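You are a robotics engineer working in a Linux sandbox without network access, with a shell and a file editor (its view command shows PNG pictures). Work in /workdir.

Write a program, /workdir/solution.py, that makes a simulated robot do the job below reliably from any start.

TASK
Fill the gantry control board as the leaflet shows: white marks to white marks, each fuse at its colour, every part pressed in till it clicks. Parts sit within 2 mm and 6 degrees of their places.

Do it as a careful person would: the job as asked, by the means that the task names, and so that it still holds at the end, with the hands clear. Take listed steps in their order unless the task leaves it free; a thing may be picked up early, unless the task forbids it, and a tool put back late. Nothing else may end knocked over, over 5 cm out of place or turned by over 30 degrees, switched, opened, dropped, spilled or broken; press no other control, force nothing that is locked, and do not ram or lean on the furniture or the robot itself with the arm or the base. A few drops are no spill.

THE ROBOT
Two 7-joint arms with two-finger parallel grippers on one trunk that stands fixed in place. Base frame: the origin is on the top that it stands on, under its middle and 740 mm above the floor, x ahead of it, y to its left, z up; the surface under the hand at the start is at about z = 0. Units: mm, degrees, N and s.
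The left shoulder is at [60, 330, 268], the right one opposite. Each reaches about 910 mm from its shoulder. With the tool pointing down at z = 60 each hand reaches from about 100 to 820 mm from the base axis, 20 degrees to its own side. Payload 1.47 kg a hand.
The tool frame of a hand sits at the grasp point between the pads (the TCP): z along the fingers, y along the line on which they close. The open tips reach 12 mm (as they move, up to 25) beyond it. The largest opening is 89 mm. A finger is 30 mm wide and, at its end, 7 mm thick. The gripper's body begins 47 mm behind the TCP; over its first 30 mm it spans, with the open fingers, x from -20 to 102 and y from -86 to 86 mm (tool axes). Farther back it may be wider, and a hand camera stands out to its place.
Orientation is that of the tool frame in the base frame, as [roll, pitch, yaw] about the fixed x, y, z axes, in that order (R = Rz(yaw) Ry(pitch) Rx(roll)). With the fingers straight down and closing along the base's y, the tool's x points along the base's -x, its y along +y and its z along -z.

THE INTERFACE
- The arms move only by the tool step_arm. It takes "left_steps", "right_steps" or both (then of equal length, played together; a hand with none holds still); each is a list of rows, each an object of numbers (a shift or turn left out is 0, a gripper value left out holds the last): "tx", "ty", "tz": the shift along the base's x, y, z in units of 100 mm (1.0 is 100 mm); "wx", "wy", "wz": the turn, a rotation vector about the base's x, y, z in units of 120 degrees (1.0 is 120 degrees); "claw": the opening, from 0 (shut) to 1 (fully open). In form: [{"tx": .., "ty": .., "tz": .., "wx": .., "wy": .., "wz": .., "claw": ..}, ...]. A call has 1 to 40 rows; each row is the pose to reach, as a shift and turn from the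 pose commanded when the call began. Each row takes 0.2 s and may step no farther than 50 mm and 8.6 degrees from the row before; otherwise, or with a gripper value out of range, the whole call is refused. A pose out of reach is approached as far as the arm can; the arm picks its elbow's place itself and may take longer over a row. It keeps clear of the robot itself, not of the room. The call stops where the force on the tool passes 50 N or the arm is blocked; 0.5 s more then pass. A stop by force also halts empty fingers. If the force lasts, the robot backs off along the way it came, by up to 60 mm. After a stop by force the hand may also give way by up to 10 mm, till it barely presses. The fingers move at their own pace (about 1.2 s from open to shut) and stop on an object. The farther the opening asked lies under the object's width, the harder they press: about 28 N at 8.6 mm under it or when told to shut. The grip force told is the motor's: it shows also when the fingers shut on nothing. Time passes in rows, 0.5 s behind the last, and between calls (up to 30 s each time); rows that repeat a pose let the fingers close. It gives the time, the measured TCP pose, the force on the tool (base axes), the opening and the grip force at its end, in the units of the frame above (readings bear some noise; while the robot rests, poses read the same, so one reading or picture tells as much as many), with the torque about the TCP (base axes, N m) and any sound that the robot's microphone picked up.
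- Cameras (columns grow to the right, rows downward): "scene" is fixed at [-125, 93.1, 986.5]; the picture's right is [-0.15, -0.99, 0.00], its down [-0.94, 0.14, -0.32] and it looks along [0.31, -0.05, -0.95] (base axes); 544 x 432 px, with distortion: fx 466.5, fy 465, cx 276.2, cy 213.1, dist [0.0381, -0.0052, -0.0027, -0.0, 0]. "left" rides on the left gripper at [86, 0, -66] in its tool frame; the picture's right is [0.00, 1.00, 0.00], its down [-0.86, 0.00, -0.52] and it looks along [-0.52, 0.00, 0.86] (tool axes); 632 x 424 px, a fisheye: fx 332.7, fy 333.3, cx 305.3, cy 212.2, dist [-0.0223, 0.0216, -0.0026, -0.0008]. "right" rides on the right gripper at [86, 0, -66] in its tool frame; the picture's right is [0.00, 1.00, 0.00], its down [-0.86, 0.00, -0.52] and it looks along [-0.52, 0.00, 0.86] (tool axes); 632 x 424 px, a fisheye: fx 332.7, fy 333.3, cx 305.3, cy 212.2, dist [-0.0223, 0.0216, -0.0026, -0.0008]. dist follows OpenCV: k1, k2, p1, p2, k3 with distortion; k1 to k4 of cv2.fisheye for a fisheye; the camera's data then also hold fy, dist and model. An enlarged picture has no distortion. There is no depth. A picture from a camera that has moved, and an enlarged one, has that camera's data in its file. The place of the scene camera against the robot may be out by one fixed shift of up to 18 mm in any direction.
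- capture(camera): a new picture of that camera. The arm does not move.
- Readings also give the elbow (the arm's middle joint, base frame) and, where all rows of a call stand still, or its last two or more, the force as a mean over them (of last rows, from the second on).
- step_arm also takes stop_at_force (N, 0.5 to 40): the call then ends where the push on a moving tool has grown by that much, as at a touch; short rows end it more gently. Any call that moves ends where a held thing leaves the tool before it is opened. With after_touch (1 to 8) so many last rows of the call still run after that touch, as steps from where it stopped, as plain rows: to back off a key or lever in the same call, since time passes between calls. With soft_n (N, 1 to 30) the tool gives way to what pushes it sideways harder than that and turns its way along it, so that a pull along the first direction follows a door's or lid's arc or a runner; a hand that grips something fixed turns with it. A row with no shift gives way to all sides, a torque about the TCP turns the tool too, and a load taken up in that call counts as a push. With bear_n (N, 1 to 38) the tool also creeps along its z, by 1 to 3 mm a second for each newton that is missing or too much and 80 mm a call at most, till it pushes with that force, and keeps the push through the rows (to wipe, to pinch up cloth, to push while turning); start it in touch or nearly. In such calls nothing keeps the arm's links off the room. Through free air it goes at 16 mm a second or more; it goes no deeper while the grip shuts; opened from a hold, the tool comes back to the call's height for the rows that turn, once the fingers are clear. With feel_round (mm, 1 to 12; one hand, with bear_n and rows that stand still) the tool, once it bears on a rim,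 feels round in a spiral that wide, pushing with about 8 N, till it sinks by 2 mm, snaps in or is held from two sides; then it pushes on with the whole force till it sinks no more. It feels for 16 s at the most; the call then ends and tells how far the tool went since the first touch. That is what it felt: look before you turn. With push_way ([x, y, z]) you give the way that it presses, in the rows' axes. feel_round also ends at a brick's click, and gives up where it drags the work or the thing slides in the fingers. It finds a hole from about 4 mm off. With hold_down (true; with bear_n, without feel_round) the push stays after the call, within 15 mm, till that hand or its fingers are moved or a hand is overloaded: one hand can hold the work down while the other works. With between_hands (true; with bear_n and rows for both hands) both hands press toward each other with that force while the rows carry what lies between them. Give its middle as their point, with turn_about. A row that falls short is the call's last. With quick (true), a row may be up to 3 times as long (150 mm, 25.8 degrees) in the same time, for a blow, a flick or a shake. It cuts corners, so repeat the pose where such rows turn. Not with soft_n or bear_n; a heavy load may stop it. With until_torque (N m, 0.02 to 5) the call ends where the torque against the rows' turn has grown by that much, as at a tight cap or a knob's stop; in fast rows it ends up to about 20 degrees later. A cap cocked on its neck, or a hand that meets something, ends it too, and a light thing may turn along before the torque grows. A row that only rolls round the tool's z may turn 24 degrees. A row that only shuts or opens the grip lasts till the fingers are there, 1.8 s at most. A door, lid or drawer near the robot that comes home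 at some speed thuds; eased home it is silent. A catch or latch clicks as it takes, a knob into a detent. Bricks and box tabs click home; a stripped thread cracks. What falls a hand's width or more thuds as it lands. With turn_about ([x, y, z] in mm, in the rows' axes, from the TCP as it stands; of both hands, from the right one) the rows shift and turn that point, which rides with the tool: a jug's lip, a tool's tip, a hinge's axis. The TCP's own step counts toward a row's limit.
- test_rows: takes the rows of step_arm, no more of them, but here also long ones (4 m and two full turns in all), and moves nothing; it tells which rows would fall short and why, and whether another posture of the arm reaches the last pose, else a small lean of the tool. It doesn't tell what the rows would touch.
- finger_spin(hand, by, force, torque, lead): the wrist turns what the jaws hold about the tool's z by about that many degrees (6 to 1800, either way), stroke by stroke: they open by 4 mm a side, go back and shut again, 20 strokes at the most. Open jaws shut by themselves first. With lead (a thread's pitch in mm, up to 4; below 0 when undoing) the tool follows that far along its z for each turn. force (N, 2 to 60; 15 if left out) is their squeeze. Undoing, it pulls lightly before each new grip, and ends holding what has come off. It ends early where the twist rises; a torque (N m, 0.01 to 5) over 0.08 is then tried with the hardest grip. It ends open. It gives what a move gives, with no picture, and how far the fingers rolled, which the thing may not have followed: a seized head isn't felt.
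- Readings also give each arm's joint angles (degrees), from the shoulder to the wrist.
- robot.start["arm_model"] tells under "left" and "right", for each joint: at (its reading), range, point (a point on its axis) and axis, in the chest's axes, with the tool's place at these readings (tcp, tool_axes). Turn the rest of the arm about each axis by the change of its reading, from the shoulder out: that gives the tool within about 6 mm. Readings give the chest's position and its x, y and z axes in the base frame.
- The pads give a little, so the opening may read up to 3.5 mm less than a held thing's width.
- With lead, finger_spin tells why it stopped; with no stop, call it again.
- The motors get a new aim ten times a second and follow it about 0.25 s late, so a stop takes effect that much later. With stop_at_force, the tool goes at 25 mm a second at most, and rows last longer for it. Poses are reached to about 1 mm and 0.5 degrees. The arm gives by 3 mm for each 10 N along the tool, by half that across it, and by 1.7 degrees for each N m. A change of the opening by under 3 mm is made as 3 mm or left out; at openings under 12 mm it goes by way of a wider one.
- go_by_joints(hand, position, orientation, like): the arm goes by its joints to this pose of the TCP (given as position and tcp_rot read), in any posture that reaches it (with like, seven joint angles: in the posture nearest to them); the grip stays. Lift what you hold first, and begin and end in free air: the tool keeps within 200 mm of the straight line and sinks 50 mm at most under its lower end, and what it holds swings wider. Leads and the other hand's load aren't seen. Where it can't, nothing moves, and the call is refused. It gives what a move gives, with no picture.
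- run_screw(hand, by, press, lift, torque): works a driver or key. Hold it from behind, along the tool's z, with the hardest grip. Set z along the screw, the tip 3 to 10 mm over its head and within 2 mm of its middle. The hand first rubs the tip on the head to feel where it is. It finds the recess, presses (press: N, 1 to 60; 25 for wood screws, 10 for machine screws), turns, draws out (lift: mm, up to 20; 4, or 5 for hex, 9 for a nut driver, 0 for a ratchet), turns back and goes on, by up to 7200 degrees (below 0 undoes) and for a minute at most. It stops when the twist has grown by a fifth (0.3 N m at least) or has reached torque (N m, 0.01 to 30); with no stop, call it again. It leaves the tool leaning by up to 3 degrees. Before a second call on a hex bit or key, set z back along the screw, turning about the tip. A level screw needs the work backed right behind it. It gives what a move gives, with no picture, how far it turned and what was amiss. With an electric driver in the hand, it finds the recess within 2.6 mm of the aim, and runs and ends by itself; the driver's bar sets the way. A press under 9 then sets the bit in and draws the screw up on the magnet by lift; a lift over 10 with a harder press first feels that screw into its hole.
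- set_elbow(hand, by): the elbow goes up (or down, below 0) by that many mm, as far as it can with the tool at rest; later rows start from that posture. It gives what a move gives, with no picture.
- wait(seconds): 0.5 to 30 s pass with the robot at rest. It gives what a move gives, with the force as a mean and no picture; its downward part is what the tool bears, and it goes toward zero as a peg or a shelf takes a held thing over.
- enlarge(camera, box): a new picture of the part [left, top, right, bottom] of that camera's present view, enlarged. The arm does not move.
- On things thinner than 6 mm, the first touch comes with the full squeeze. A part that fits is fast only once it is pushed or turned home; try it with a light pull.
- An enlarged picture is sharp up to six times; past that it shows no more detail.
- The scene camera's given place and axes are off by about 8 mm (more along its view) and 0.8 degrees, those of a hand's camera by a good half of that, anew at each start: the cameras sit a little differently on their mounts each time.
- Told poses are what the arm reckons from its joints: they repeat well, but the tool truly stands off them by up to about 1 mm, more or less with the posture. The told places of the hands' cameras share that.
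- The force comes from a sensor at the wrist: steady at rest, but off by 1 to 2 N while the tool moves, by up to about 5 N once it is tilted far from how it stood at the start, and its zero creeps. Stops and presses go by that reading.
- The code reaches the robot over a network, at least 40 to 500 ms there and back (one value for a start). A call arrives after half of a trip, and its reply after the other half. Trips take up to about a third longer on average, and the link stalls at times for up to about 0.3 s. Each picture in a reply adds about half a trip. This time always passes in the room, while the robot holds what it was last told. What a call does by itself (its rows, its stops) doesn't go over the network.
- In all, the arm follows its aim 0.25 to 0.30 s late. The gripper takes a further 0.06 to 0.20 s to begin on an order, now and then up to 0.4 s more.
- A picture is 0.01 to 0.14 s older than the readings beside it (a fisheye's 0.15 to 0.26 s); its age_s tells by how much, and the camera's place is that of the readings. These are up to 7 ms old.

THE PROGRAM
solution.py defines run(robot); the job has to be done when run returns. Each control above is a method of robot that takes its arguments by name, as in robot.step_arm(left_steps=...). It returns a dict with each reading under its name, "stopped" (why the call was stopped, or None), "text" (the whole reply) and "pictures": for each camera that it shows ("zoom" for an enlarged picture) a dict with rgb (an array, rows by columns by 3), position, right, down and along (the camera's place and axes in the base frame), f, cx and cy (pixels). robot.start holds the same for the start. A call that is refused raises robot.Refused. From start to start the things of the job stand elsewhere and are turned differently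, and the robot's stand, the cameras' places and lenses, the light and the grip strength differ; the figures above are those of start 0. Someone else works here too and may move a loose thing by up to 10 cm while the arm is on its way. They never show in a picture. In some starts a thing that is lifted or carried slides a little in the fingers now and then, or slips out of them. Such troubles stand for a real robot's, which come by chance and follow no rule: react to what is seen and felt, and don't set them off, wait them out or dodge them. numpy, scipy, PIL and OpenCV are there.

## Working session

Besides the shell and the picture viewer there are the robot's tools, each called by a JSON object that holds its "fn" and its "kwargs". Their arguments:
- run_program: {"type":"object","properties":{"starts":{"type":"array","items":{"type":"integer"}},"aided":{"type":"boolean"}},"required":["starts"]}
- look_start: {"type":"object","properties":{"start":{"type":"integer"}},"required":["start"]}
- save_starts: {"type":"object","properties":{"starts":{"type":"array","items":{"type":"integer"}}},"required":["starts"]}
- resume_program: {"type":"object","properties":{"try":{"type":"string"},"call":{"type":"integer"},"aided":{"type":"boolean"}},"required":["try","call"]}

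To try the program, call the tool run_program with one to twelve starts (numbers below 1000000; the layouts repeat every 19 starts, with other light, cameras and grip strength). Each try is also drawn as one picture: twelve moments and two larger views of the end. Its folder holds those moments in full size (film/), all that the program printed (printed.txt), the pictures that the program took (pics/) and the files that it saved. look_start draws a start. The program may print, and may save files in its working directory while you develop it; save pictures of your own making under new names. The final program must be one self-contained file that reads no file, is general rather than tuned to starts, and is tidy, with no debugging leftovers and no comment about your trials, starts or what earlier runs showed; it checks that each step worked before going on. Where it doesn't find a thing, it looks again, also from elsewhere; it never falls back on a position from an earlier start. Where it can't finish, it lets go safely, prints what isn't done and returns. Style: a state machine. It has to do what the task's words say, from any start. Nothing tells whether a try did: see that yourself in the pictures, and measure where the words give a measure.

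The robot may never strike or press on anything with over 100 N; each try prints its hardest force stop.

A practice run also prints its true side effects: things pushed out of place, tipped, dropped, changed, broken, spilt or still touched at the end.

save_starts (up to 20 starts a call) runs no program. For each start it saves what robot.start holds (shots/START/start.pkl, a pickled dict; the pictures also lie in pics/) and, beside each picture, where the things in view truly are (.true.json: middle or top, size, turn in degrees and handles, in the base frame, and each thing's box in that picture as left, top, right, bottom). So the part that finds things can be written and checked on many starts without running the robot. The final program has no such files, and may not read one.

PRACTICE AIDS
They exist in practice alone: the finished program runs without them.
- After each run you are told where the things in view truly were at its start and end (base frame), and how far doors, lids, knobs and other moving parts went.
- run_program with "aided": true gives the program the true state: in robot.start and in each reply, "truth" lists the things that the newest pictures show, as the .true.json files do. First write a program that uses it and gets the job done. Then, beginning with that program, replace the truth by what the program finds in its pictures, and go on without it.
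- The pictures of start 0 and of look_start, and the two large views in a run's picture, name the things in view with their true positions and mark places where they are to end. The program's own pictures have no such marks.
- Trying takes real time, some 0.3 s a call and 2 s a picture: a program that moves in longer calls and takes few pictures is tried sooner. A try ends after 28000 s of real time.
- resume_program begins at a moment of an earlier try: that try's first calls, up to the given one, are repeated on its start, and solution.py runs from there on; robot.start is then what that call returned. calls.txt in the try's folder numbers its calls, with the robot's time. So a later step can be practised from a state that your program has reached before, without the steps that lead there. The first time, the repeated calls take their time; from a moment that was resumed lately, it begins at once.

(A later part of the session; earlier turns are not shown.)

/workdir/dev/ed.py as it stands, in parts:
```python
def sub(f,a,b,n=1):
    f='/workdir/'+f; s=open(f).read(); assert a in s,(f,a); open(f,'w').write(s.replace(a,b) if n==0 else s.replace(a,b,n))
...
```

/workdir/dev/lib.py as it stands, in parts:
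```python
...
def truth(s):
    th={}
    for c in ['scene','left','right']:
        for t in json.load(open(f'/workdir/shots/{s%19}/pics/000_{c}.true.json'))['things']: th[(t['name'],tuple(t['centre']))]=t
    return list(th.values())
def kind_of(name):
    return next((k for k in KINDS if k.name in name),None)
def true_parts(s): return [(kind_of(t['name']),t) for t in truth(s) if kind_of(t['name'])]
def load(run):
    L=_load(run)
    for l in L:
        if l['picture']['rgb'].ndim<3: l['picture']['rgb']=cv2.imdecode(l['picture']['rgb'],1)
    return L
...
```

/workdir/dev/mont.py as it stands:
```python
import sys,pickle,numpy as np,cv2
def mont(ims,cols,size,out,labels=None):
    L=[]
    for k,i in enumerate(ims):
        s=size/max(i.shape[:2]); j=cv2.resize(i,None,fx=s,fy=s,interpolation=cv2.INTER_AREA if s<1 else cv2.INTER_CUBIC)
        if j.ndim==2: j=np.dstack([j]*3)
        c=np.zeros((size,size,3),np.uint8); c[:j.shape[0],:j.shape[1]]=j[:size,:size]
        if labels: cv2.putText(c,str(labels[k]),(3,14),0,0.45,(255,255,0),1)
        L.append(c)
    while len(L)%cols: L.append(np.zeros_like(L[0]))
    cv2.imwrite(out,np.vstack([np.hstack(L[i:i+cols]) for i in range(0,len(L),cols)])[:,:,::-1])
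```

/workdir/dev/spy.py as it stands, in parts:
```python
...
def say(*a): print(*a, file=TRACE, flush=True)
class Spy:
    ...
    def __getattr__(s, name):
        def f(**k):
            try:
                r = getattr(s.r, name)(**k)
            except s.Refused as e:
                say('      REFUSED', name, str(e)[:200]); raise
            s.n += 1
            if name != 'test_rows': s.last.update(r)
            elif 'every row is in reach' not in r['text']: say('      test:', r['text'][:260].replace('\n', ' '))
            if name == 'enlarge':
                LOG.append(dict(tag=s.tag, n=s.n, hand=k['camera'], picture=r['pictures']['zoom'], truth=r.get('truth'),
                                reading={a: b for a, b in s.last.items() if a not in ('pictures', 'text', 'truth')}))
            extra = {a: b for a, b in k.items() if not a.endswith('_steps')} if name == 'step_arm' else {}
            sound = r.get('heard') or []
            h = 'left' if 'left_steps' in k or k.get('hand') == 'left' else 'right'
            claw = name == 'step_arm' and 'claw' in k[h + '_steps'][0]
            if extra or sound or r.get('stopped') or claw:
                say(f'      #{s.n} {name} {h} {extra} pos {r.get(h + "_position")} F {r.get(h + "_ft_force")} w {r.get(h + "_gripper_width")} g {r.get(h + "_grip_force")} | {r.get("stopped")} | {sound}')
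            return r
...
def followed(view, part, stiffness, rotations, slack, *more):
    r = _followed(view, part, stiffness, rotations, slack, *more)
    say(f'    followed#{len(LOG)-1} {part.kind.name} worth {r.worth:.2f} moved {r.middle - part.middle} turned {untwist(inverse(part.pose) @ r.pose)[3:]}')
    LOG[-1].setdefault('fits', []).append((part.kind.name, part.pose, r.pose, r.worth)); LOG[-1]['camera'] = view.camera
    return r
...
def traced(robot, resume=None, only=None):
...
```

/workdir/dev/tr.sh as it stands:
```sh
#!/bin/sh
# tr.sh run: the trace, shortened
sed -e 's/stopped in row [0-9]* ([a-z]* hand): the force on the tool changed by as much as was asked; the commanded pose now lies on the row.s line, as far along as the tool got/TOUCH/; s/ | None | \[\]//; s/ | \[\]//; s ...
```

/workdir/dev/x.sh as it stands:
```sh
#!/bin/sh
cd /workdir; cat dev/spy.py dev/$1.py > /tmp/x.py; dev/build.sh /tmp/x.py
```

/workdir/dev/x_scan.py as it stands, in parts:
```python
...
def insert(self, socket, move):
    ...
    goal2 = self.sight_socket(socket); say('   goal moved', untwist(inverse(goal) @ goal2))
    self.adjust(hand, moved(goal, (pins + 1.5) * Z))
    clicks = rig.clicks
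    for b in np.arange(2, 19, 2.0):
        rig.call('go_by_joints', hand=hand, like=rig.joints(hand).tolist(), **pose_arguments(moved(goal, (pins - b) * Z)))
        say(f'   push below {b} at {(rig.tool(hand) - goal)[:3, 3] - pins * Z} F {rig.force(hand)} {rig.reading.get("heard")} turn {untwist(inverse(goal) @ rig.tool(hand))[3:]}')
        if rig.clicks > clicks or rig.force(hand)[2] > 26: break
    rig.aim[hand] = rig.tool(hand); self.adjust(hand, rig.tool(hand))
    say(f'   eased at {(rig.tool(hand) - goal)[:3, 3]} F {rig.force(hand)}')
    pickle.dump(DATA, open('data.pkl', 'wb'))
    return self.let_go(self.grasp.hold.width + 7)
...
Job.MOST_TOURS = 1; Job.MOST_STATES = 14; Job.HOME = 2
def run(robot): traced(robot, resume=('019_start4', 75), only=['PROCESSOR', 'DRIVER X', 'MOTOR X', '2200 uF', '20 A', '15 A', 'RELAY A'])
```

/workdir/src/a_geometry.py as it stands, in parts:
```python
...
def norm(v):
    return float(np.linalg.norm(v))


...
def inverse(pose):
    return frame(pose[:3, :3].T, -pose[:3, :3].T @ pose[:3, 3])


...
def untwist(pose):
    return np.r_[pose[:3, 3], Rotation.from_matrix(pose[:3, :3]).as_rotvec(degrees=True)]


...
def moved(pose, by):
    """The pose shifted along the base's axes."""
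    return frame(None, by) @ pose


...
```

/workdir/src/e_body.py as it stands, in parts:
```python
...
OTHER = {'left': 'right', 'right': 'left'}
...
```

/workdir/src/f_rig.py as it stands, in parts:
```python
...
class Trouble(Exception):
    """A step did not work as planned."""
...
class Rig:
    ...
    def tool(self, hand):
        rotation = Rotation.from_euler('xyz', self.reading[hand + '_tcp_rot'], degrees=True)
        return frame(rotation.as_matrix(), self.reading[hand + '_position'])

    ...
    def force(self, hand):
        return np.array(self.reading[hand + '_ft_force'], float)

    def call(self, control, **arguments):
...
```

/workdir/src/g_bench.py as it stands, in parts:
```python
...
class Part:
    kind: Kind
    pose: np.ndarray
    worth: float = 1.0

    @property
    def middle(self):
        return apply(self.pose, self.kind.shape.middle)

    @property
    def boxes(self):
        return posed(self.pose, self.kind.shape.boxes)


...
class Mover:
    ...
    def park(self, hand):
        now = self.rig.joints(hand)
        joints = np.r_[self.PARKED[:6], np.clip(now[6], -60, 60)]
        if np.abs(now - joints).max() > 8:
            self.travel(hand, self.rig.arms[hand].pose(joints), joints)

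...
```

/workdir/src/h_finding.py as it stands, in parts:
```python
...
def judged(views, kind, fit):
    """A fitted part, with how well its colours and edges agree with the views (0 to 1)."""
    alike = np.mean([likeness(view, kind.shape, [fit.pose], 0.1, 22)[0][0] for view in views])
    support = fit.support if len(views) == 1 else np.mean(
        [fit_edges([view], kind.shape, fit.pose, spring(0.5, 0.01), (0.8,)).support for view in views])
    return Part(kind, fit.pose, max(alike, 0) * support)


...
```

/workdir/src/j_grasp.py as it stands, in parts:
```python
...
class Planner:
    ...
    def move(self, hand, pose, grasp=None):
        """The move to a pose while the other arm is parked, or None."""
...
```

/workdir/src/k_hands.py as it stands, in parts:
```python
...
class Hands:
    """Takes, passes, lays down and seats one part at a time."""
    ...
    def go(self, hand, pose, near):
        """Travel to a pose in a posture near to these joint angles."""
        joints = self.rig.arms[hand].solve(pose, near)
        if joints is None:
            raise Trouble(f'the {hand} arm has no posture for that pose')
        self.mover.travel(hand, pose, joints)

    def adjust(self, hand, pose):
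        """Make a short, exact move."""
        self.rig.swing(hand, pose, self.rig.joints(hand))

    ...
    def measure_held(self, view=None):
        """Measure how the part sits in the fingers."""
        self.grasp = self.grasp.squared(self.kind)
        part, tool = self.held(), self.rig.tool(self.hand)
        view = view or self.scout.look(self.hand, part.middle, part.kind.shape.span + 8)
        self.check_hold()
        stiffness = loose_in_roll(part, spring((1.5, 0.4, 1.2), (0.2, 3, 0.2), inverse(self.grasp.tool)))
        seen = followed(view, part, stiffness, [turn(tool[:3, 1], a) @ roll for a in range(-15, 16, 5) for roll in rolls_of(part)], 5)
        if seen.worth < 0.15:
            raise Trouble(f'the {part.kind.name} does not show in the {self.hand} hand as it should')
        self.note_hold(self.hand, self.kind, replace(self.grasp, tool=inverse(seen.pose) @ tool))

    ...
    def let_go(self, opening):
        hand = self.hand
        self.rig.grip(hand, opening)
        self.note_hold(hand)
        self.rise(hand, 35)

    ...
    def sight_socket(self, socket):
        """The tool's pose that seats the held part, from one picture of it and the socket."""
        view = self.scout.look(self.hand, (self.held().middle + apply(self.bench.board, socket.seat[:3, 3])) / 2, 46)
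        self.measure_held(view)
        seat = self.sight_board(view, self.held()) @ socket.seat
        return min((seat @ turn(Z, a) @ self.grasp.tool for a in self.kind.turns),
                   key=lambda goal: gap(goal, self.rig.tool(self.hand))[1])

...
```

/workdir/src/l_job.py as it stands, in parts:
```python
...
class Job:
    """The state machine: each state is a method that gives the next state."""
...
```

```bash
cd /workdir; cat dev/t_follow.py dev/ed.py dev/show.py; dev/tr.sh 022 | grep -v "^ #.*{} pos" | grep -v "dab scan" | cut -c1-200 | sed -n '108,220p'
```

```text
"""re-runs the in-hand fits of a run's log with the present models"""
from show import *
L=load(sys.argv[1]); I=list(eval(sys.argv[2])); ims=[]
for i in I:
    l=L[i]; v=view_of(l); n,p0,p1,w=l['fits'][0]; k=kind_of(n); part=Part(k,p0); tool=tool_of(l); t=time.time()
    if l['tag'][0]=='approach': r=followed(v,part,resting(part),[turn(Z,q+a) for q in (0,90,180,270) for a in range(-12,13,4)],7)
    else: r=followed(v,part,loose_in_roll(part,spring((1.5,.4,1.2),(.2,3,.2),inverse(tool)@p0)),[turn(tool[:3,1],a)@roll for a in range(-15,16,5) for roll in rolls_of(part)],5)
    print(i,n,f'{w:.2f} -> {r.worth:.2f}',apply(inverse(tool),r.middle),'was',apply(inverse(tool),Part(k,p1).middle),'from',apply(inverse(tool),part.middle),untwist(inverse(p0)@r.pose)[3:],f'{time.time()-t:.1f}s')
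    ims.append(draw(v,k.shape,r.pose))
mont(ims,min(4,len(ims)),400,'/workdir/viz/a.png',[str(i) for i in I])
def sub(f,a,b,n=1):
    f='/workdir/'+f; s=open(f).read(); assert a in s,(f,a); open(f,'w').write(s.replace(a,b) if n==0 else s.replace(a,b,n))
def between(f,a,b,new):
    f='/workdir/'+f; s=open(f).read(); i=s.index(a); j=s.index(b,i) if b else len(s); open(f,'w').write(s[:i]+new+s[j:])
from lib import *
def view_of(l): return View(l['picture'],l.get('camera',told_camera(l['picture'])),[(finger_shape(l['reading'][l['hand']+'_gripper_width']),tool_of(l))])
if __name__=='__main__':
    L=load(sys.argv[1]); I=eval(sys.argv[2]); I=[I] if isinstance(I,int) else list(I); ims=[]
    for i in I:
        l=L[i]; v=view_of(l); im=(255*(v.rgb/255.)**.7).astype('u1')
        for n,p0,p1,w in l.get('fits',[])[-1:] if len(sys.argv)<5 else []: im=draw(v,kind_of(n).shape,p1,im)
        ims.append(im)
    size=int(sys.argv[3]) if len(sys.argv)>3 else 400
    mont(ims,min(len(ims),1600//size),size,'/workdir/viz/a.png',[f'{i} {L[i]["tag"][0]} {L[i]["hand"]}' for i in I])
 REFUSED go_by_joints it found no way there; nothing moved
 REFUSED go_by_joints it found no way there; nothing moved
 REFUSED go_by_joints it found no way there; nothing moved
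 followed#24 capacitor worth 0.66 moved [0.02 -0.02 -0.32] turned [-0.22 0.02 -0.18]
 goal [326.92 -15.84 63.63] from here [-0.56 -0.39 -16.17 -0.04 0.4 -0.03] hold1 w18 +11 z[0. 0.01 -1.] x[-0.01 -1. -0.01] tip[-0.03 -1.26 17.39] A78
 followed#25 capacitor worth 0.65 moved [0.02 0.11 -0.06] turned [0.21 0. 0.03]
 goal [326.89 -15.7 63.57] from here [-0.25 -0.51 -11.03 -0.02 -0.29 -0.07] hold1 w18 +11 z[0. 0. -1.] x[-0.01 -1. -0.] tip[-0.04 -1.35 17.45] A78
 dab flat off [2.5 2.3] below 1 air [0.11 -0.1 0.23] at [-0.19 -0.1 -0.97] F [-0.1 0.4 0.1]
 dab flat off [2.5 2.3] below 2 air [0.11 -0.1 0.23] at [0.11 -0.4 -1.07] F [0. 0.2 1.9]
 dab flat off [2.5 2.3] below 3 air [0.11 -0.1 0.23] at [0.11 -0.4 -1.07] F [-0.9 1.4 5.4]
 ray [0.02 0.61 -0.79]
 followed#26 capacitor worth 0.65 moved [-0.02 0.28 0.3] turned [0.3 0.37 -0.57]
 goal [326.77 -15.78 63.58] from here [-1.86 -0.6 -8.62 -0.41 -0.58 0.51] hold1 w18 +11 z[0.01 -0. -1.] x[-0. -1. 0.] tip[-0.01 -1.61 17.16] A78
 goal moved [0.08 0.12 -0.02 0.39 0.29 -0.58]
 push below 2.0 at [0.21 0. -1.27] F [0.7 0. 1.5] snap turn [0.08 -0.19 -0.07]
 push below 4.0 at [0.51 -0.4 -1.97] F [-0.3 1.1 5.4] snap turn [-0.02 -0.29 0.03]
 push below 6.0 at [0.61 -0.2 -1.97] F [-2.5 3.1 10.4] snap turn [-0.12 -0.09 0.03]
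 push below 8.0 at [0.71 -0.1 -1.97] F [-3.1 5. 14.4] snap turn [-0.12 0.01 -0.07]
 push below 10.0 at [0.71 -0.5 -2.07] F [-4.4 5.8 18.5] snap turn [-0.22 0.01 0.03]
 push below 12.0 at [0.71 -1.3 -2.47] F [-5.1 5.1 21.6] snap turn [-0.12 0.21 0.03]
 push below 14.0 at [0.41 -1.4 -7.37] F [-3.1 3. 14.4] snap turn [-0.12 0.21 0.03]
 push below 16.0 at [0.41 -1.3 -7.47] F [-3.7 2.7 16.5] snap turn [-0.12 0.31 0.03]
 push below 18.0 at [0.51 -1.5 -7.57] F [-5.3 6. 22.1] snap turn [-0.12 0.11 0.03]
 eased at [0.31 -1.4 -0.57] F [0.3 -0.1 0.8]
[423 t=415 real=478] verify 2200 uF
 height 0.2941124310609595 ((0.48174195245595647), ([0.1 , -0.1 , 0.31, 2.44, 0.86, -0.03]))
[425 t=416 real=481] press 2200 uF
 #429 right {'saf': 4.0} pos [327.8, -13.6, 79.8] F [0.4, 0.3, 0.4] w 0.0 g 22.8 | TOUCH
 #430 right {'saf': 30.0} pos [328.0, -9.8, 77.6] F [0.0, -0.1, 1.5] w 0.0 g 23.0 | TOUCH | snap
[433 t=432 real=501] verify 2200 uF
 height 1.043179815936064 ((0.7227519346482875), ([0.22, -0.08, 1.04, -0.48, 0.06, -0.1]))
[435 t=433 real=503] choose 2200 uF
[435 t=433 real=503] locate 20 A
 inspect [152.01 -70.43 1.85] (([152.49, -70.84, 3.56]), ([0.01, 1. , -0.]), 0.71)
[441 t=442 real=516] approach 20 A
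 plan [152.49 -70.84 2.79] ('left', 6.4, 'hold0 w19 +13 z[0. -1. 0.] x[0. -0. -1.] tip[0. -2.25 -10.99] A18')
 followed#31 yellow fuse worth 0.83 moved [0.21 -0.38 -0.25] turned [-0.04 0.16 -0.07]
[446 t=455 real=533] pick 20 A
 #449 left {'saf': 4.0} pos [159.6, -59.0, 25.2] F [-0.5, 0.1, 1.3] w 31.4 g 0.1 | TOUCH
[453 t=462 real=540] route 20 A
 followed#32 yellow fuse worth 0.74 moved [-0.49 -1.18 -0.22] turned [-0.21 0.14 -0.15]
 meeting hold0 w19 +13 z[0. -1. 0.] x[0. -0. -1.] tip[-0.11 -1.2 -12.19] A9 -> hold1 w5.4 +11 z[0. 0. -1.] x[-1. 0. 0.] tip[0. 0. 6.03] A122 [('left', ([289.82, 47.03, 91.74]), ([0. , -0.71, -0.71])),
[455 t=463 real=545] pass_over 20 A
 followed#33 yellow fuse worth 0.52 moved [-1.2 1.46 0.51] turned [-0.35 -0.44 -0.63]
 #464 right {'saf': 4.0} pos [288.5, 1.7, 106.0] F [0.5, 0.3, -0.6] w 15.9 g 0.1
[467 t=484 real=566] route 20 A
 followed#34 yellow fuse worth 0.12 moved [0.44 0.29 -0.1] turned [-0.01 1.66 -0.01]
 TROUBLE the yellow fuse does not show in the right hand as it should
[469 t=485 real=567] recover 20 A
[469 t=485 real=567] route 20 A
 followed#35 yellow fuse worth 0.12 moved [0.48 0.32 -0.12] turned [-0.01 1.6 -0.01]
 TROUBLE the yellow fuse does not show in the right hand as it should
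[470 t=485 real=568] recover 20 A
[470 t=485 real=568] route 20 A
 followed#36 yellow fuse worth 0.12 moved [0.5 0.33 -0.14] turned [-0.01 1.49 -0.01]
 TROUBLE the yellow fuse does not show in the right hand as it should
[471 t=485 real=569] recover 20 A
[471 t=485 real=569] lay_down 20 A
 #474 right {'saf': 4.0} pos [290.4, 300.0, 37.5] F [0.2, 0.0, 0.5] w 5.2 g 26.8 | TOUCH
[477 t=501 real=582] locate 20 A
 inspect [290.36 300.05 9.99] (([292.32, 289.11, 2.2]), ([-0., 1., -0.]), 0.77)
[484 t=511 real=593] give_up 20 A
[484 t=511 real=593] choose 20 A
[484 t=511 real=593] locate 15 A
 inspect [245.72 -140.02 2.28] (([245.72, -140.16, 3.55]), ([-0., 1., -0.]), 0.6)
[491 t=520 real=606] approach 15 A
 plan [245.72 -140.16 2.72] ('right', 6.5, 'hold0 w19 +13 z[0. -1. 0.] x[0. -0. -1.] tip[0. -2.18 -11.] A18')
 followed#41 blue fuse worth 0.64 moved [-0.17 0.17 -0.25] turned [-0.08 0.63 0.04]
[495 t=532 real=621] pick 15 A
 #498 right {'saf': 4.0} pos [253.0, -152.3, 24.5] F [0.2, 0.3, 0.4] w 31.8 g 0.1 | TOUCH
[502 t=539 real=630] route 15 A
 followed#42 blue fuse worth 0.54 moved [-0.34 0.37 -0.25] turned [0.55 0.05 -0.03]
 meeting hold0 w19 +13 z[0. -1. 0.01] x[0. -0.01 -1.] tip[-0.08 -2.04 -11.92] A12 -> hold1 w5.4 +11 z[0. 0. -1.] x[-1. 0. 0.] tip[0. 0. 6.21] A122 [('right', ([290.1 , -46.55, 91.03]), ([-0. , 0.71, -
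[504 t=540 real=634] pass_over 15 A
 followed#43 blue fuse worth 0.51 moved [0.98 -0.95 0.21] turned [-0.4 0.27 0.53]
 #513 left {'saf': 4.0} pos [291.0, -1.4, 106.1] F [-0.1, -0.1, 0.2] w 15.9 g 0.1
[516 t=558 real=661] route 15 A
 followed#44 blue fuse worth 0.17 moved [-0.42 -0.24 -0.23] turned [0.01 0.91 0.01]
[518 t=559 real=663] insert 15 A
 followed#45 blue fuse worth 0.12 moved [-0.04 -0.12 -0.24] turned [0.01 -0.09 0.02]
 TROUBLE the blue fuse does not show in the left hand as it should
[522 t=566 real=674] recover 15 A
[522 t=566 real=674] route 15 A
 followed#46 blue fuse worth 0.12 moved [-0.01 -0.09 -0.19] turned [0.01 -0.22 0.01]
 TROUBLE the blue fuse does not show in the left hand as it should
[523 t=566 real=675] recover 15 A
[523 t=566 real=675] route 15 A
 followed#47 blue fuse worth 0.12 moved [-0.02 -0.09 -0.18] turned [0.01 -0.19 0.01]
 TROUBLE the blue fuse does not show in the left hand as it should
[524 t=566 real=676] recover 15 A
[524 t=566 real=676] lay_down 15 A
 #527 left {'saf': 4.0} pos [369.1, 319.5, 38.1] F [-0.2, -0.4, 1.0] w 5.2 g 26.3 | TOUCH
[530 t=576 real=688] give_up 15 A
[530 t=576 real=688] choose 15 A
[530 t=576 real=688] locate RELAY A
[530 t=576 real=688] approach RELAY A
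 plan [239.68 210.08 17.52] ('right', 0.6, 'hold0 w27 +13 z[0. 0. -1.] x[0. 1. 0.] tip[0. 0. 10.02] A394')
 followed#48 relay worth 0.89 moved [-1.51 -1.77 -0.07] turned [0.05 0.1 0.04]
[535 t=585 real=700] pick RELAY A
 #538 right {'saf': 4.0} pos [238.3, 207.9, 44.8] F [0.4, 0.2, 0.1] w 40.0 g 0.0
[541 t=591 real=707] route RELAY A
 followed#49 relay worth 0.65 moved [-0.31 -0.07 -0.24] turned [-0.24 -0.05 -0.]
[543 t=592 real=709] insert RELAY A
 followed#50 relay worth 0.49 moved [-0.02 -0.48 0.09] turned [0.02 -0.07 0.01]
 goal [246.42 127.99 59.75] from here [-0.82 0.75 -19.75 -0.17 0.2 -0.22] hold0 w27 +13 z[-0. 0.01 -1.] x[0. 1. 0.01] tip[0.03 0.04 10.27] A394
 followed#51 relay worth 0.42 moved [-0.05 0.12 0.16] turned [-0.4 -0.03 0.02]
 goal [246.55 127.5 59.32] from here [-0.24 -0.36 -14.68 -0.15 -0.19 -0.26] hold0 w27 +13 z[-0. 0.01 -1.] x[0. 1. 0.01] tip[0.05 -0.1 10.11] A394
 dab flat off [2.5 2.3] below 1 air [0.55 0. -0.12] at [-0.15 0.6 0.48] F [-0.6 -0.2 2.2]
 dab flat off [2.5 2.3] below 2 air [0.55 0. -0.12] at [-0.05 0.5 0.48] F [-0.8 0.3 4.1]
 dab flat off [2.5 2.3] below 3 air [0.55 0. -0.12] at [-0.05 0.5 0.48] F [-1.1 -0.4 5.9]
 ray [0.01 -0.59 -0.81]
 followed#52 relay worth 0.33 moved [-0.02 -0.03 0.2] turned [-0.42 0.02 0.04]
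 goal [246.29 127.47 59.11] from here [1.94 -0.09 -12.05 -0.04 -0.31 0.16] hold0 w27 +13 z[0. 0.02 -1.] x[0. 1. 0.02] tip[0.02 -0.08 9.92] A394
```

```bash
cd /workdir; python - <<'E'
import sys; sys.path.insert(0,'dev')
from ed import *
sub('src/g_bench.py',"    worth: float = 1.0\n","    worth: float = 1.0\n    support: float = 1.0\n")
sub('src/h_finding.py',"return Part(kind, fit.pose, max(alike, 0) * support)","return Part(kind, fit.pose, max(alike, 0) * support, support)")
sub('src/k_hands.py',"if seen.worth < 0.15:\n            raise Trouble(f'the {part.kind.name} does not show","if seen.support < 0.35:\n            raise Trouble(f'the {part.kind.name} does not show")
sub('dev/spy.py',"worth {r.worth:.2f} moved","worth {r.worth:.2f} sup {r.support:.2f} moved")
E
cat > dev/x_round.py <<'E'
OFF={'PROCESSOR':(1.6,1.6),'DRIVER X':(0,0),'DRIVER Y':(-1.8,1.0),'MOTOR X':(0,0),'MOTOR Y':(1.5,-2.0),'2200 uF':(1.5,1.5),'20 A':(0,0),'15 A':(1.5,0.5),'10 A':(-0.5,-1.5),'RELAY A':(1.5,1.5)}
def insert(self, socket, move):
    hand, pins, rig = self.hand, -self.kind.shape.low[2], self.rig
    self.mover.park(OTHER[hand])
    self.go(hand, moved(move.pose, (pins + 10) * Z), move.joints)
    goal = self.sight_socket(socket)
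    self.adjust(hand, moved(goal, (pins + 4) * Z))
    goal = self.sight_socket(socket)
    off=np.r_[OFF[socket.name],0]
    self.adjust(hand, moved(goal, off+(pins + 2) * Z))
    t=rig.reading['time']
    r=rig.call('step_arm',**{hand+'_steps':[{'tz':0.0}]*3},bear_n=28,feel_round=3,push_way=[0,0,-1])
    say('   off',off,'took',rig.reading['time']-t,'at',(rig.tool(hand) - goal)[:3, 3],'turn',untwist(inverse(goal) @ rig.tool(hand))[3:],'F',rig.force(hand), r.get('heard'))
    say('   ',r['text'][:500].split('time:')[0].replace('\n',' '))
    rig.at_rest=False
    rig.aim[hand] = rig.tool(hand); self.adjust(hand, rig.tool(hand))
    say(f'   eased at {(rig.tool(hand) - goal)[:3, 3]} F {rig.force(hand)}')
    try: self.sight_socket(socket)
    except Trouble as e: say('   ',e)
    return self.let_go(self.grasp.hold.width + 7)
Hands.insert = insert
Job.MOST_TOURS = 1; Job.MOST_STATES = 14; Job.HOME = 2
def run(robot): traced(robot, resume=('019_start4', 75), only=list(OFF))
E
dev/x.sh x_round
```

```text
2289 solution.py
```

{"fn": "resume_program", "kwargs": {"try": "019_start4", "call": 75}}

```text
start 4: the program ran to its end; ended at 640 s after 401 calls; force stops 0; side effects: none; picture: runs/023_start4/film.png
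truly, at the start (base frame, mm): purple stepper driver middle [368.0, 275.0, 12.0], turned -123.0 degrees; green terminal block middle [449.0, -266.0, 12.0], turned 97.0 degrees; purple stepper driver middle [424.0, 258.0, 12.0], turned 77.0 degrees; green terminal block middle [403.0, -23.0, 7.0], turned 89.0 degrees; purple stepper driver middle [167.0, 234.0, 12.0], turned 119.0 degrees; green terminal block middle [426.0, -159.0, 12.0], turned -113.0 degrees; red fuse middle [132.0, 13.0, 3.0], turned 177.0 degrees; blue fuse middle [246.0, -140.0, 3.0], turned 121.0 degrees; yellow fuse middle [153.0, -71.0, 3.0], turned -120.0 degrees; black relay middle [301.0, 215.0, 18.0], turned 177.0 degrees; black relay middle [239.0, 209.0, 18.0], turned -5.0 degrees; blue processor module middle [483.0, 329.0, 10.0], turned 140.0 degrees; brown capacitor middle [438.0, -80.0, 9.0], turned 39.0 degrees; control board leaflet middle [577.0, 33.0, 133.0], turned -90.0 degrees; pink parts holder middle [335.0, -195.0, 8.0], turned -90.0 degrees; dark output flange middle [302.0, 550.0, 26.0], turned -80.0 degrees
truly, at the end (base frame, mm): purple stepper driver middle [301.0, 125.0, 26.0], turned -90.0 degrees; green terminal block middle [351.0, 125.0, 26.0], turned -90.0 degrees; purple stepper driver middle [301.0, 77.0, 26.0], turned -89.0 degrees; green terminal block middle [351.0, 77.0, 26.0], turned -90.0 degrees; purple stepper driver middle [167.0, 234.0, 12.0], turned 119.0 degrees; green terminal block middle [426.0, -159.0, 12.0], turned -113.0 degrees; red fuse middle [245.0, 26.0, 24.0], turned -90.0 degrees; blue fuse middle [245.0, -4.0, 24.0], turned -90.0 degrees; yellow fuse middle [245.0, -34.0, 24.0], turned -90.0 degrees; black relay middle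 [301.0, 215.0, 18.0], turned 177.0 degrees; black relay middle [247.0, 128.0, 32.0], turned -90.0 degrees; blue processor module middle [317.0, -58.0, 24.0], turned -90.0 degrees; brown capacitor middle [327.0, -14.0, 34.0], turned -90.0 degrees; pink puzzle piece middle [340.0, -475.0, 16.0], turned 176.0 degrees; dark output flange middle [302.0, 550.0, 26.0], turned -80.0 degrees; white puzzle piece middle [380.0, -368.0, 16.0], turned 96.0 degrees
Not done: DRIVER Z, MOTOR Z, RELAY B
time 640.1 real 713 seated 10
```

```bash
cd /workdir; dev/tr.sh 023 | grep -v "^ #.*{} pos" | grep -A9 "] insert" | grep -v "^--" | cut -c1-420;  dev/tr.sh 023 | grep "height\|TROUBLE\|press"
```

```text
[87 t=100 real=16] insert PROCESSOR
 followed#2 processor worth 0.57 sup 0.81 moved [-0.03 -0.09 0.] turned [-0.03 -0.18 0.02]
 goal [316.22 -58.24 50.62] from here [-0.57 0.15 -15.68 -0.16 -0.11 -0.1] hold1 w12 +13 z[-0.01 0. -1.] x[-1. 0. 0.01] tip[-0.94 0.09 5.5] A191
 followed#3 processor worth 0.55 sup 0.79 moved [-0.09 -0.15 -0.04] turned [-0.02 0.41 -0.05]
 goal [316.14 -58.19 50.39] from here [0.24 -0.21 -10.11 -0.17 0.28 -0.06] hold1 w12 +13 z[-0. 0. -1.] x[-1. -0. 0.] tip[-0.87 0.15 5.53] A191
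 #96 left {'bear_n': 28, 'feel_round': 3, 'push_way': [0, 0, -1]} pos [316.2, -58.3, 50.6] F [-0.6, -0.4, 0.4] w 12.6 g 27.8 | stopped in row 3 (left hand): it sank and bears again, or is held from two sides; the commanded pose is now the measured one | snap
 off [1.6 1.6 0.] took 8.299999999999997 at [0.06 -0.11 0.21] turn [0.33 0.08 0.14] F [-0.6 -0.4 0.4] snap
 
 eased at [0.06 -0.11 0.21] F [-0.5 -0.1 0.1]
 followed#4 processor worth 0.56 sup 0.79 moved [-0.49 -0.05 0.71] turned [-0.01 0.24 -0.06]
[116 t=136 real=72] insert DRIVER X
 followed#8 driver worth 0.35 sup 0.83 moved [0.04 -0.05 0.32] turned [0.02 0.03 0.03]
 goal [301.95 124.83 51.21] from here [0.19 -0.35 -15.99 -0.24 0.09 0.21] hold1 w12.25 +13 z[0.01 -0. -1.] x[1. -0. 0.01] tip[1.21 0.06 6.3] A147
 followed#9 driver worth 0.23 sup 0.83 moved [0.3 -0.06 0.29] turned [0. 0.02 0.02]
 goal [301.45 124.75 51.2] from here [0.65 -0.14 -10.3 -0.26 0.07 0.2] hold1 w12.25 +13 z[0.01 -0. -1.] x[1. -0. 0.01] tip[0.91 0.06 6.01] A147
 #124 left {'bear_n': 28, 'feel_round': 3, 'push_way': [0, 0, -1]} pos [303.4, 124.6, 52.7] F [-0.3, 0.1, 1.0] w 12.6 g 28.4 | stopped in row 3 (left hand): it sank and bears again, or is held from two sides; the commanded pose is now the measured one | snap
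 off [0 0 0] took 4.699999999999989 at [1.95 -0.15 1.5] turn [0.44 -1.03 0.] F [-0.3 0.1 1.] snap
 
 eased at [1.95 -0.15 1.5] F [-0.5 0.3 0.7]
 followed#10 driver worth 0.21 sup 0.82 moved [0.3 -0.08 0.43] turned [-0.02 -0.14 0.05]
[144 t=166 real=113] insert DRIVER Y
 followed#14 driver worth 0.62 sup 0.84 moved [0. -0.24 0.05] turned [0.09 0.01 0.02]
 goal [302.47 76.62 51.99] from here [-0.13 0.14 -15.71 0.14 0.21 0.09] hold0 w13.8 +13 z[0. -0.01 -1.] x[0. 1. -0.01] tip[1.5 -0.17 7.11] A117
 followed#15 driver worth 0.61 sup 0.83 moved [-0.02 0.31 0.41] turned [-0.09 0.01 0.02]
 goal [302.52 76.41 51.85] from here [0.03 0.28 -10.15 0.15 0.12 0.08] hold0 w13.8 +13 z[0. -0. -1.] x[0. 1. -0.] tip[1.52 -0.49 6.7] A117
 #152 left {'bear_n': 28, 'feel_round': 3, 'push_way': [0, 0, -1]} pos [302.5, 77.5, 52.5] F [-0.1, 0.4, 1.1] w 14.1 g 27.9 | stopped in row 3 (left hand): it sank and bears again, or is held from two sides; the commanded pose is now the measured one | snap
 off [-1.8 1. 0.] took 6.400000000000006 at [-0.02 1.09 0.65] turn [0.04 -0.18 -0.72] F [-0.1 0.4 1.1] snap
 
 eased at [-0.02 1.09 0.65] F [-0.4 0.3 0.9]
 followed#16 driver worth 0.53 sup 0.76 moved [0. -0.18 0.45] turned [-0.05 -0.01 -0.]
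[173 t=202 real=169] insert MOTOR X
 followed#20 terminal block worth 0.24 sup 0.83 moved [-0.11 0.4 1.12] turned [-0.29 0.11 0.07]
 goal [350.48 124.83 51.44] from here [0.36 0.53 -18.66 -0.26 -0.26 0.09] hold0 w13 +13 z[0. -0. -1.] x[0. 1. -0.] tip[0.1 -0.23 4.45] A264
 followed#21 terminal block worth 0.19 sup 0.85 moved [-0.09 0.08 0.08] turned [-0.02 0.04 0.06]
 goal [350.51 124.87 51.41] from here [-0.23 -0.31 -12.09 -0.3 -0.27 0.11] hold0 w13 +13 z[0. -0. -1.] x[0. 1. -0.] tip[0.09 -0.31 4.37] A264
 #182 right {'bear_n': 28, 'feel_round': 3, 'push_way': [0, 0, -1]} pos [350.4, 126.2, 52.8] F [-0.4, 0.5, 0.9] w 12.9 g 27.8 | stopped in row 3 (right hand): it sank and bears again, or is held from two sides; the commanded pose is now the measured one | snap
 off [0 0 0] took 4.5 at [-0.11 1.33 1.39] turn [0.3 0.03 0.21] F [-0.4 0.5 0.9] snap
 
 eased at [-0.11 1.33 1.39] F [-0.4 0.2 0.7]
 followed#22 terminal block worth 0.21 sup 0.78 moved [-0.12 0.06 0.14] turned [-0.18 0.01 0.06]
[222 t=267 real=265] insert MOTOR Y
 followed#30 terminal block worth 0.43 sup 0.81 moved [0.1 0.03 -0.38] turned [-0. -0.34 -0.]
 goal [345.54 76.65 56.] from here [-2.88 0.84 -17.26 -0.02 -0.49 0.02] hold1 w22 +11 z[0.19 0. -0.98] x[-0.98 -0. -0.19] tip[-0.79 -0.03 9.05] A88
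 followed#31 terminal block worth 0.57 sup 0.83 moved [-0.24 0.02 0.12] turned [-0.08 0.18 0.02]
 goal [345.77 76.49 55.62] from here [-2.49 0.43 -12.03 0.06 0.18 -0.] hold1 w22 +11 z[0.19 0. -0.98] x[-0.98 0. -0.19] tip[-0.57 -0.03 8.92] A91
 #232 left {'bear_n': 28, 'feel_round': 3, 'push_way': [0, 0, -1]} pos [345.7, 76.1, 55.3] F [1.2, 0.1, 1.0] w 21.8 g 27.6 | stopped in row 3 (left hand): it sank and bears again, or is held from two sides; the commanded pose is now the measured one | snap
 off [1.5 -2. 0.] took 9.199999999999989 at [-0.07 -0.39 -0.32] turn [-0.12 -0.82 0.09] F [1.2 0.1 1.] snap
 
 eased at [0.03 -0.39 -0.32] F [1.1 0.1 0.7]
 followed#32 terminal block worth 0.42 sup 0.73 moved [-0.75 0.03 0.84] turned [-0.06 1.59 0.06]
[275 t=358 real=444] insert 2200 uF
 followed#40 capacitor worth 0.66 sup 0.92 moved [0.01 0.26 -0.19] turned [-0.03 -0. -0.27]
 goal [326.93 -16.97 64.02] from here [-0.97 -0.27 -16.66 -0.22 -0.02 0.12] hold1 w18 +11 z[0. 0.02 -1.] x[-0.01 -1. -0.02] tip[-0.03 -1.91 17.71] A78
 followed#41 capacitor worth 0.64 sup 0.89 moved [0.04 0.02 -0.09] turned [-0.09 -0.03 0.05]
 goal [326.99 -16.88 63.93] from here [-0.67 -0.4 -11.35 -0.19 0.07 0.06] hold1 w18 +11 z[-0. 0.03 -1.] x[-0.01 -1. -0.03] tip[-0.06 -1.94 17.8] A78
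 #284 left {'bear_n': 28, 'feel_round': 3, 'push_way': [0, 0, -1]} pos [327.0, -16.1, 61.5] F [-0.3, -0.4, 1.5] w 17.8 g 28.2 | stopped in row 3 (left hand): it sank and bears again, or is held from two sides; the commanded pose is now the measured one | snap
 off [1.5 1.5 0.] took 5.300000000000011 at [0.01 0.78 -2.43] turn [-0.09 -0.23 -0.05] F [-0.3 -0.4 1.5] snap
 
 eased at [0.01 0.78 -2.43] F [-0.6 0.1 0.8]
 followed#42 capacitor worth 0.57 sup 0.88 moved [0.05 0.5 1.02] turned [-1.19 -0.07 -0.19]
[327 t=435 real=508] insert 20 A
 followed#50 yellow fuse worth 0.17 sup 0.83 moved [0.04 -0.08 -0.06] turned [-0. 1.14 0.]
 goal [243.17 -34.12 51.62] from here [-2.12 0.01 -17.1 -0.23 1.03 -0.01] hold1 w5.4 +11 z[0.04 0. -1.] x[-1. 0. -0.04] tip[-0.27 0.08 6.34] A122
 followed#51 yellow fuse worth 0.20 sup 0.82 moved [0.09 -0.01 -0.08] turned [-0. -0.12 0.]
 goal [243.04 -34.2 51.48] from here [-0.77 0.39 -11.7 0.24 -0.12 -0.02] hold1 w5.4 +11 z[0.04 0. -1.] x[-1. 0. -0.04] tip[-0.35 0.01 6.43] A122
 #336 right {'bear_n': 28, 'feel_round': 3, 'push_way': [0, 0, -1]} pos [243.0, -33.7, 51.6] F [-0.1, -0.6, 1.7] w 5.2 g 26.5 | stopped in row 3 (right hand): it sank and bears again, or is held from two sides; the commanded pose is now the measured one | snap
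 off [0 0 0] took 5.199999999999989 at [-0.04 0.5 0.12] turn [0.74 -0.02 -0.02] F [-0.1 -0.6 1.7] snap
 
 eased at [-0.04 0.5 0.12] F [0. -1. 1.4]
 followed#52 yellow fuse worth 0.12 sup 0.43 moved [0.15 0. 0.02] turned [-0. 0.94 0.]
[378 t=507 real=577] insert 15 A
 followed#60 blue fuse worth 0.13 sup 0.86 moved [-0.52 -0.01 0.17] turned [0.02 0.54 0.01]
 goal [243.81 -4.21 52.9] from here [-0.93 0.3 -16.98 -0.11 0.57 -0.15] hold1 w5.4 +11 z[0.04 -0. -1.] x[-1. 0. -0.04] tip[-0.13 0.01 7.75] A101
 followed#61 blue fuse worth 0.11 sup 0.85 moved [-0.01 0.06 0.] turned [0.01 0.24 0.01]
 goal [243.98 -4.66 53.03] from here [-0.78 0.24 -10.65 -0.08 0.25 -0.15] hold1 w5.4 +11 z[0.04 -0. -1.] x[-1. 0. -0.04] tip[-0.15 -0.06 7.74] A101
 #387 left {'bear_n': 28, 'feel_round': 3, 'push_way': [0, 0, -1]} pos [243.2, -4.9, 53.1] F [-0.2, 1.0, 2.1] w 5.2 g 26.4 | stopped in row 3 (left hand): it sank and bears again, or is held from two sides; the commanded pose is now the measured one | snap
 off [1.5 0.5 0.] took 5.399999999999977 at [-0.78 -0.24 0.07] turn [-0.36 -0.05 0.15] F [-0.2 1. 2.1] snap
 
 eased at [-0.78 -0.24 0.07] F [0. 0.3 0.6]
 followed#62 blue fuse worth 0.06 sup 0.42 moved [0.46 -0. 0.04] turned [0. 1.06 -0.]
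[430 t=580 real=653] insert 10 A
 followed#70 red fuse worth 0.24 sup 0.85 moved [0.31 -0.04 -0.41] turned [-0.02 0.71 -0.01]
 goal [242.49 25.81 51.97] from here [-1.93 0.06 -16.46 -0.21 0.69 0.27] hold1 w5.4 +11 z[0.04 0. -1.] x[-1. -0. -0.04] tip[-0.69 0.04 6.67] A120
 followed#71 red fuse worth 0.17 sup 0.79 moved [-0.05 -0.18 0.06] turned [-0. -0.14 0.01]
 goal [242.61 25.87 52.05] from here [-0.56 0.1 -11.24 -0.23 0.07 0.25] hold1 w5.4 +11 z[0.04 0. -1.] x[-1. 0. -0.04] tip[-0.63 0.18 6.61] A122
 #439 right {'bear_n': 28, 'feel_round': 3, 'push_way': [0, 0, -1]} pos [242.4, 26.1, 51.9] F [0.3, -0.1, 1.6] w 5.2 g 26.0 | stopped in row 3 (right hand): it sank and bears again, or is held from two sides; the commanded pose is now the measured one | snap
 off [-0.5 -1.5 0.] took 5.300000000000068 at [-0.21 0.23 -0.15] turn [0.06 -0.33 -0.05] F [0.3 -0.1 1.6] snap
 
 eased at [-0.31 0.23 -0.15] F [0.5 -0.6 1.6]
 followed#72 red fuse worth 0.13 sup 0.39 moved [0.42 0. -0.1] turned [0. -0.43 -0.]
[459 t=618 real=691] insert RELAY A
 followed#76 relay worth 0.52 sup 0.95 moved [-0.04 -0.57 -0.36] turned [-0.1 0.01 0.06]
 goal [246.26 127.93 59.27] from here [-0.53 0.56 -19.43 -0.05 -0.09 -0.18] hold0 w27 +13 z[0. 0.01 -1.] x[0. 1. 0.01] tip[0.04 0.18 10.13] A394
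 followed#77 relay worth 0.41 sup 0.90 moved [-0.04 0.13 0.19] turned [0.13 0.04 0.05]
 goal [246.37 127.76 59.5] from here [-0.28 -0.37 -13.8 -0.11 0.17 -0.17] hold0 w27 +13 z[0. 0.01 -1.] x[0. 1. 0.01] tip[0.04 0.05 9.94] A394
 #467 right {'bear_n': 28, 'feel_round': 3, 'push_way': [0, 0, -1]} pos [246.2, 128.0, 59.3] F [0.4, 0.5, 1.2] w 26.6 g 28.0 | stopped in row 3 (right hand): it sank and bears again, or is held from two sides; the commanded pose is now the measured one | snap
 off [1.5 1.5 0.] took 7.199999999999932 at [-0.17 0.24 -0.2] turn [-0.31 -0.53 0.03] F [0.4 0.5 1.2] snap
 
 eased at [-0.17 0.24 -0.2] F [0.4 -0.1 0.4]
 followed#78 relay worth 0.41 sup 0.90 moved [-0.02 -0.07 0.14] turned [-0.55 0.1 0.11]
 height 0.5750860459089351 ((0.6534743637596675), ([-0.01, 0.08, 0.58, 0.8 , -0.19, 0.28]))
 height 0.7807517262132162 ((0.4519004755632243), ([0.15, -0.08, 0.78, -0.02, 1.07, 0.17]))
 height 0.8134455657299338 ((0.6204739959208833), ([0.06, 0.18, 0.81, -0.63, 0.11, 0.79]))
 height 0.7332850477349941 ((0.47586402943689093), ([0.08, 0.21, 0.73, -1.26, -0.18, -0.27]))
 height 0.45065637860439534 ((0.6095701238520022), ([-0.07, -0.12, 0.45, -0. , 0.98, 0.08]))
 height -0.714798411705484 ((0.6412860880359194), ([0.05, 0.07, -0.71, -0.86, 0.16, 0.03]))
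 height 0.4991312910457757 ((0.5749537300844824), ([-0.05, 0.06, 0.5 , -0.58, -1.16, -0.08]))
 height 0.4752878211205682 ((0.35119164882050674), ([-0.1 , -0.01, 0.48, 0.45, -1.04, -0.08]))
 height 0.4320635038580476 ((0.48968153148761184), ([-0.06, 0.07, 0.43, -0.22, -1. , 0.]))
 height -0.15636311540091796 ((0.5835109852219241), ([0. , -0.16, -0.16, 0.53, -0.2 , -0.06]))
```

```bash
cd /workdir; python - <<'E'
import json,glob,numpy as np
names=('driver','terminal','fuse','relay','processor','capacitor')
for s in range(19):
    T={}
    for f in glob.glob(f'shots/{s}/**/*.true.json',recursive=True):
        d=json.load(open(f)); d=d if isinstance(d,list) else d.get('things',d)
        for t in d: T[(t['name'],tuple(np.round(t.get('middle',t.get('top')))))]=t
    P=np.array([k[1] for k in T if any(n in k[0] for n in names)])
    out=[]
    for k,t in T.items():
        if not any(n in k[0] for n in names) and 'leaflet' not in k[0] and 'holder' not in k[0]:
            out.append(f"{k[0]} {np.array(k[1]).astype(int).tolist()} size {np.round(t['size']).astype(int).tolist()} near {np.linalg.norm(P[:,:2]-k[1][:2],axis=1).min():.0f}")
    print(s,len(P),out)
E
cat dev/t_plan.py dev/lib.py
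```

```text
from lib import *
def fake(s):
    class R: start=pickle.load(open(f'/workdir/shots/{s}/start.pkl','rb'))
    return Rig(R)
def desc(g): return f'hold{g.hold.axis} w{g.hold.width} open{g.opening-g.hold.width:.0f} z{g.tool[:3,2]} x{g.tool[:3,0]} tip{apply(g.tool,(0,0,tip_reach(g.hold.width)))} A{g.contact():.0f} c{g.cost:.1f}'
if __name__=='__main__':
  for run in sys.argv[1:]:
    s=int(run.split('start')[1]); b=pickle.load(open(f'/workdir/runs/{run}/bench.pkl','rb'))
    rig=fake(s); bench=Bench(board=b['board'],leaflet=b['leaflet'],holder=b['holder']); mover=Mover(rig,bench); P=Planner(mover)
    for n,p,w in b['loose']:
        r=[x for x in b['res'] if x[0]==n and np.allclose(x[1],p) and x[3]]
        k=kind_of(n); p=r[0][3][0] if r else p
        low=apply(p,k.shape.hull)[:,2].min()
        if low<5: p=moved(p,-low*Z)
        bench.loose.append(Part(k,p,w))
    for so in SOCKETS:
        part=next((p for p in bench.loose if p.kind is so.kind),None)
        if not part: continue
        t=time.time(); m=P.picking(part,so)
        print(so.name,part.middle.round(),f'{time.time()-t:.1f}s',m and (m.hand,round(m.cost,1),desc(m.grasp)))
        bench.loose.remove(part); ob=bench.obstacles()
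        if m and not P.seating(m.hand,m.grasp,so,ob):
            T=P.takings(m.hand,m.grasp,so,ob); t=time.time()
            if T:
                me=P.meeting(m.hand,m.grasp,T[0]); print('    take',desc(T[0])); print('    meet',f'{time.time()-t:.1f}s',me and [(x.hand,x.pose[:3,3].round(),x.pose[:3,2],x.pose[:3,0],round(x.cost,1)) for x in me])
            else:
                d=P.setting_down(m.hand,part.kind,m.grasp); print('    down',f'{time.time()-t:.1f}s',d and (d.pose[:3,3],d.pose[:3,2],d.cost))
        bench.seated[so]=Part(so.kind,bench.board@so.seat)
import glob,sys,pickle,os
sys.path.insert(0,'/workdir/dev')
for _f in sorted(glob.glob('/workdir/src/*.py')): exec(compile(open(_f).read(),_f,'exec'))
from mont import mont
np.set_printoptions(suppress=True,precision=2,linewidth=170)
def draw(view,shape,pose,im=None,col=(255,255,0),gam=.7):
    if im is None: im=(255*(view.rgb/255.)**gam).astype('u1')
    i,p,w=shape.edges_from(apply(inverse(pose),view.eye)); P=apply(pose,p); s=view.shows(P)
    for u in view.project(P[s]): cv2.circle(im,tuple(np.round(u*16).astype(int).tolist()),int(16*1.3),col,-1,cv2.LINE_AA,4)
    return im
import json,time
def truth(s):
    th={}
    for c in ['scene','left','right']:
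        for t in json.load(open(f'/workdir/shots/{s%19}/pics/000_{c}.true.json'))['things']: th[(t['name'],tuple(t['centre']))]=t
    return list(th.values())
def kind_of(name):
    return next((k for k in KINDS if k.name in name),None)
def true_parts(s): return [(kind_of(t['name']),t) for t in truth(s) if kind_of(t['name'])]
def load(run):
    L=_load(run)
    for l in L:
        if l['picture']['rgb'].ndim<3: l['picture']['rgb']=cv2.imdecode(l['picture']['rgb'],1)
    return L
def _load(run):
    return pickle.load(open(glob.glob(f'/workdir/runs/{run}*/log.pkl')[0] if not os.path.isdir(f'/workdir/runs/{run}') else f'/workdir/runs/{run}/log.pkl','rb'))
def tool_of(l,h=None):
    h=h or l['hand']; r=l['reading']; return frame(Rotation.from_euler('xyz',r[h+'_tcp_rot'],degrees=True).as_matrix(),r[h+'_position'])
SURVEYS={13:'010_start13',12:'010_start12',**{s:f'013_start{s}' for s in (2,6,8,11,15,18)}}AttributeError: 'NoneType' object has no attribute 'rint'

The above exception was the direct cause of the following exception:

Traceback (most recent call last):
  File "<stdin>", line 7, in <module>
TypeError: loop of ufunc does not support argument 0 of type NoneType which has no callable rint method
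```

```bash
cd /workdir/dev; python - <<'E'
from lib import *
print(truth(0)[0])
for s in range(19):
    T=truth(s); P=np.array([t['centre'] for k,t in true_parts(s)])
    out=[f"{t['name']} {np.array(t['centre']).astype(int).tolist()} size {np.round(t['size']).astype(int).tolist()} near {np.linalg.norm(P[:,:2]-t['centre'][:2],axis=1).min():.0f}" for t in T if not kind_of(t['name']) and 'leaflet' not in t['name'] and 'holder' not in t['name']]
    print(s,len(P),out)
E
```

```text
{'name': 'purple stepper driver', 'centre': [117.0, 226.0, 12.0], 'size': [20.0, 23.0, 23.0], 'yaw': -151.0, 'tilt': 0, 'foot_top_z': [0.0, 23.0], 'box': [540, -83, 580, -44]}
0 13 ['white puzzle piece [380, -368, 16] size [59, 59, 32] near 178']
1 13 ['dark output flange [352, 700, 26] size [50, 50, 52] near 232', 'teal lobed disc [246, 646, 5] size [57, 58, 9] near 193']
2 13 ['white puzzle piece [380, -368, 16] size [59, 59, 32] near 133']
3 13 ['white puzzle piece [380, -368, 16] size [59, 59, 32] near 104']
4 13 ['dark output flange [302, 550, 26] size [50, 50, 52] near 283']
5 13 ['white puzzle piece [380, -368, 16] size [59, 59, 32] near 223']
6 13 ['white puzzle piece [380, -368, 16] size [59, 59, 32] near 84']
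7 13 ['white puzzle piece [430, -368, 16] size [59, 59, 32] near 139']
8 13 ['dark output flange [352, 700, 26] size [50, 50, 52] near 271']
9 13 ['white puzzle piece [380, -368, 16] size [59, 59, 32] near 109']
10 13 ['dark output flange [302, 600, 26] size [50, 50, 52] near 231']
11 13 ['white puzzle piece [430, -368, 16] size [59, 59, 32] near 72', 'pink puzzle piece [390, -475, 16] size [59, 59, 32] near 171']
12 13 ['dark output flange [252, 700, 26] size [50, 50, 52] near 206']
13 13 ['white puzzle piece [380, -368, 16] size [59, 59, 32] near 136']
14 13 ['white puzzle piece [430, -368, 16] size [59, 59, 32] near 84']
15 13 ['white puzzle piece [380, -368, 16] size [59, 59, 32] near 73', 'pink puzzle piece [340, -475, 16] size [59, 59, 32] near 188']
16 13 ['white puzzle piece [430, -268, 16] size [59, 59, 32] near 87']
17 13 ['white puzzle piece [430, -318, 16] size [59, 59, 32] near 151']
18 13 ['dark output flange [352, 650, 26] size [50, 50, 52] near 215']
```

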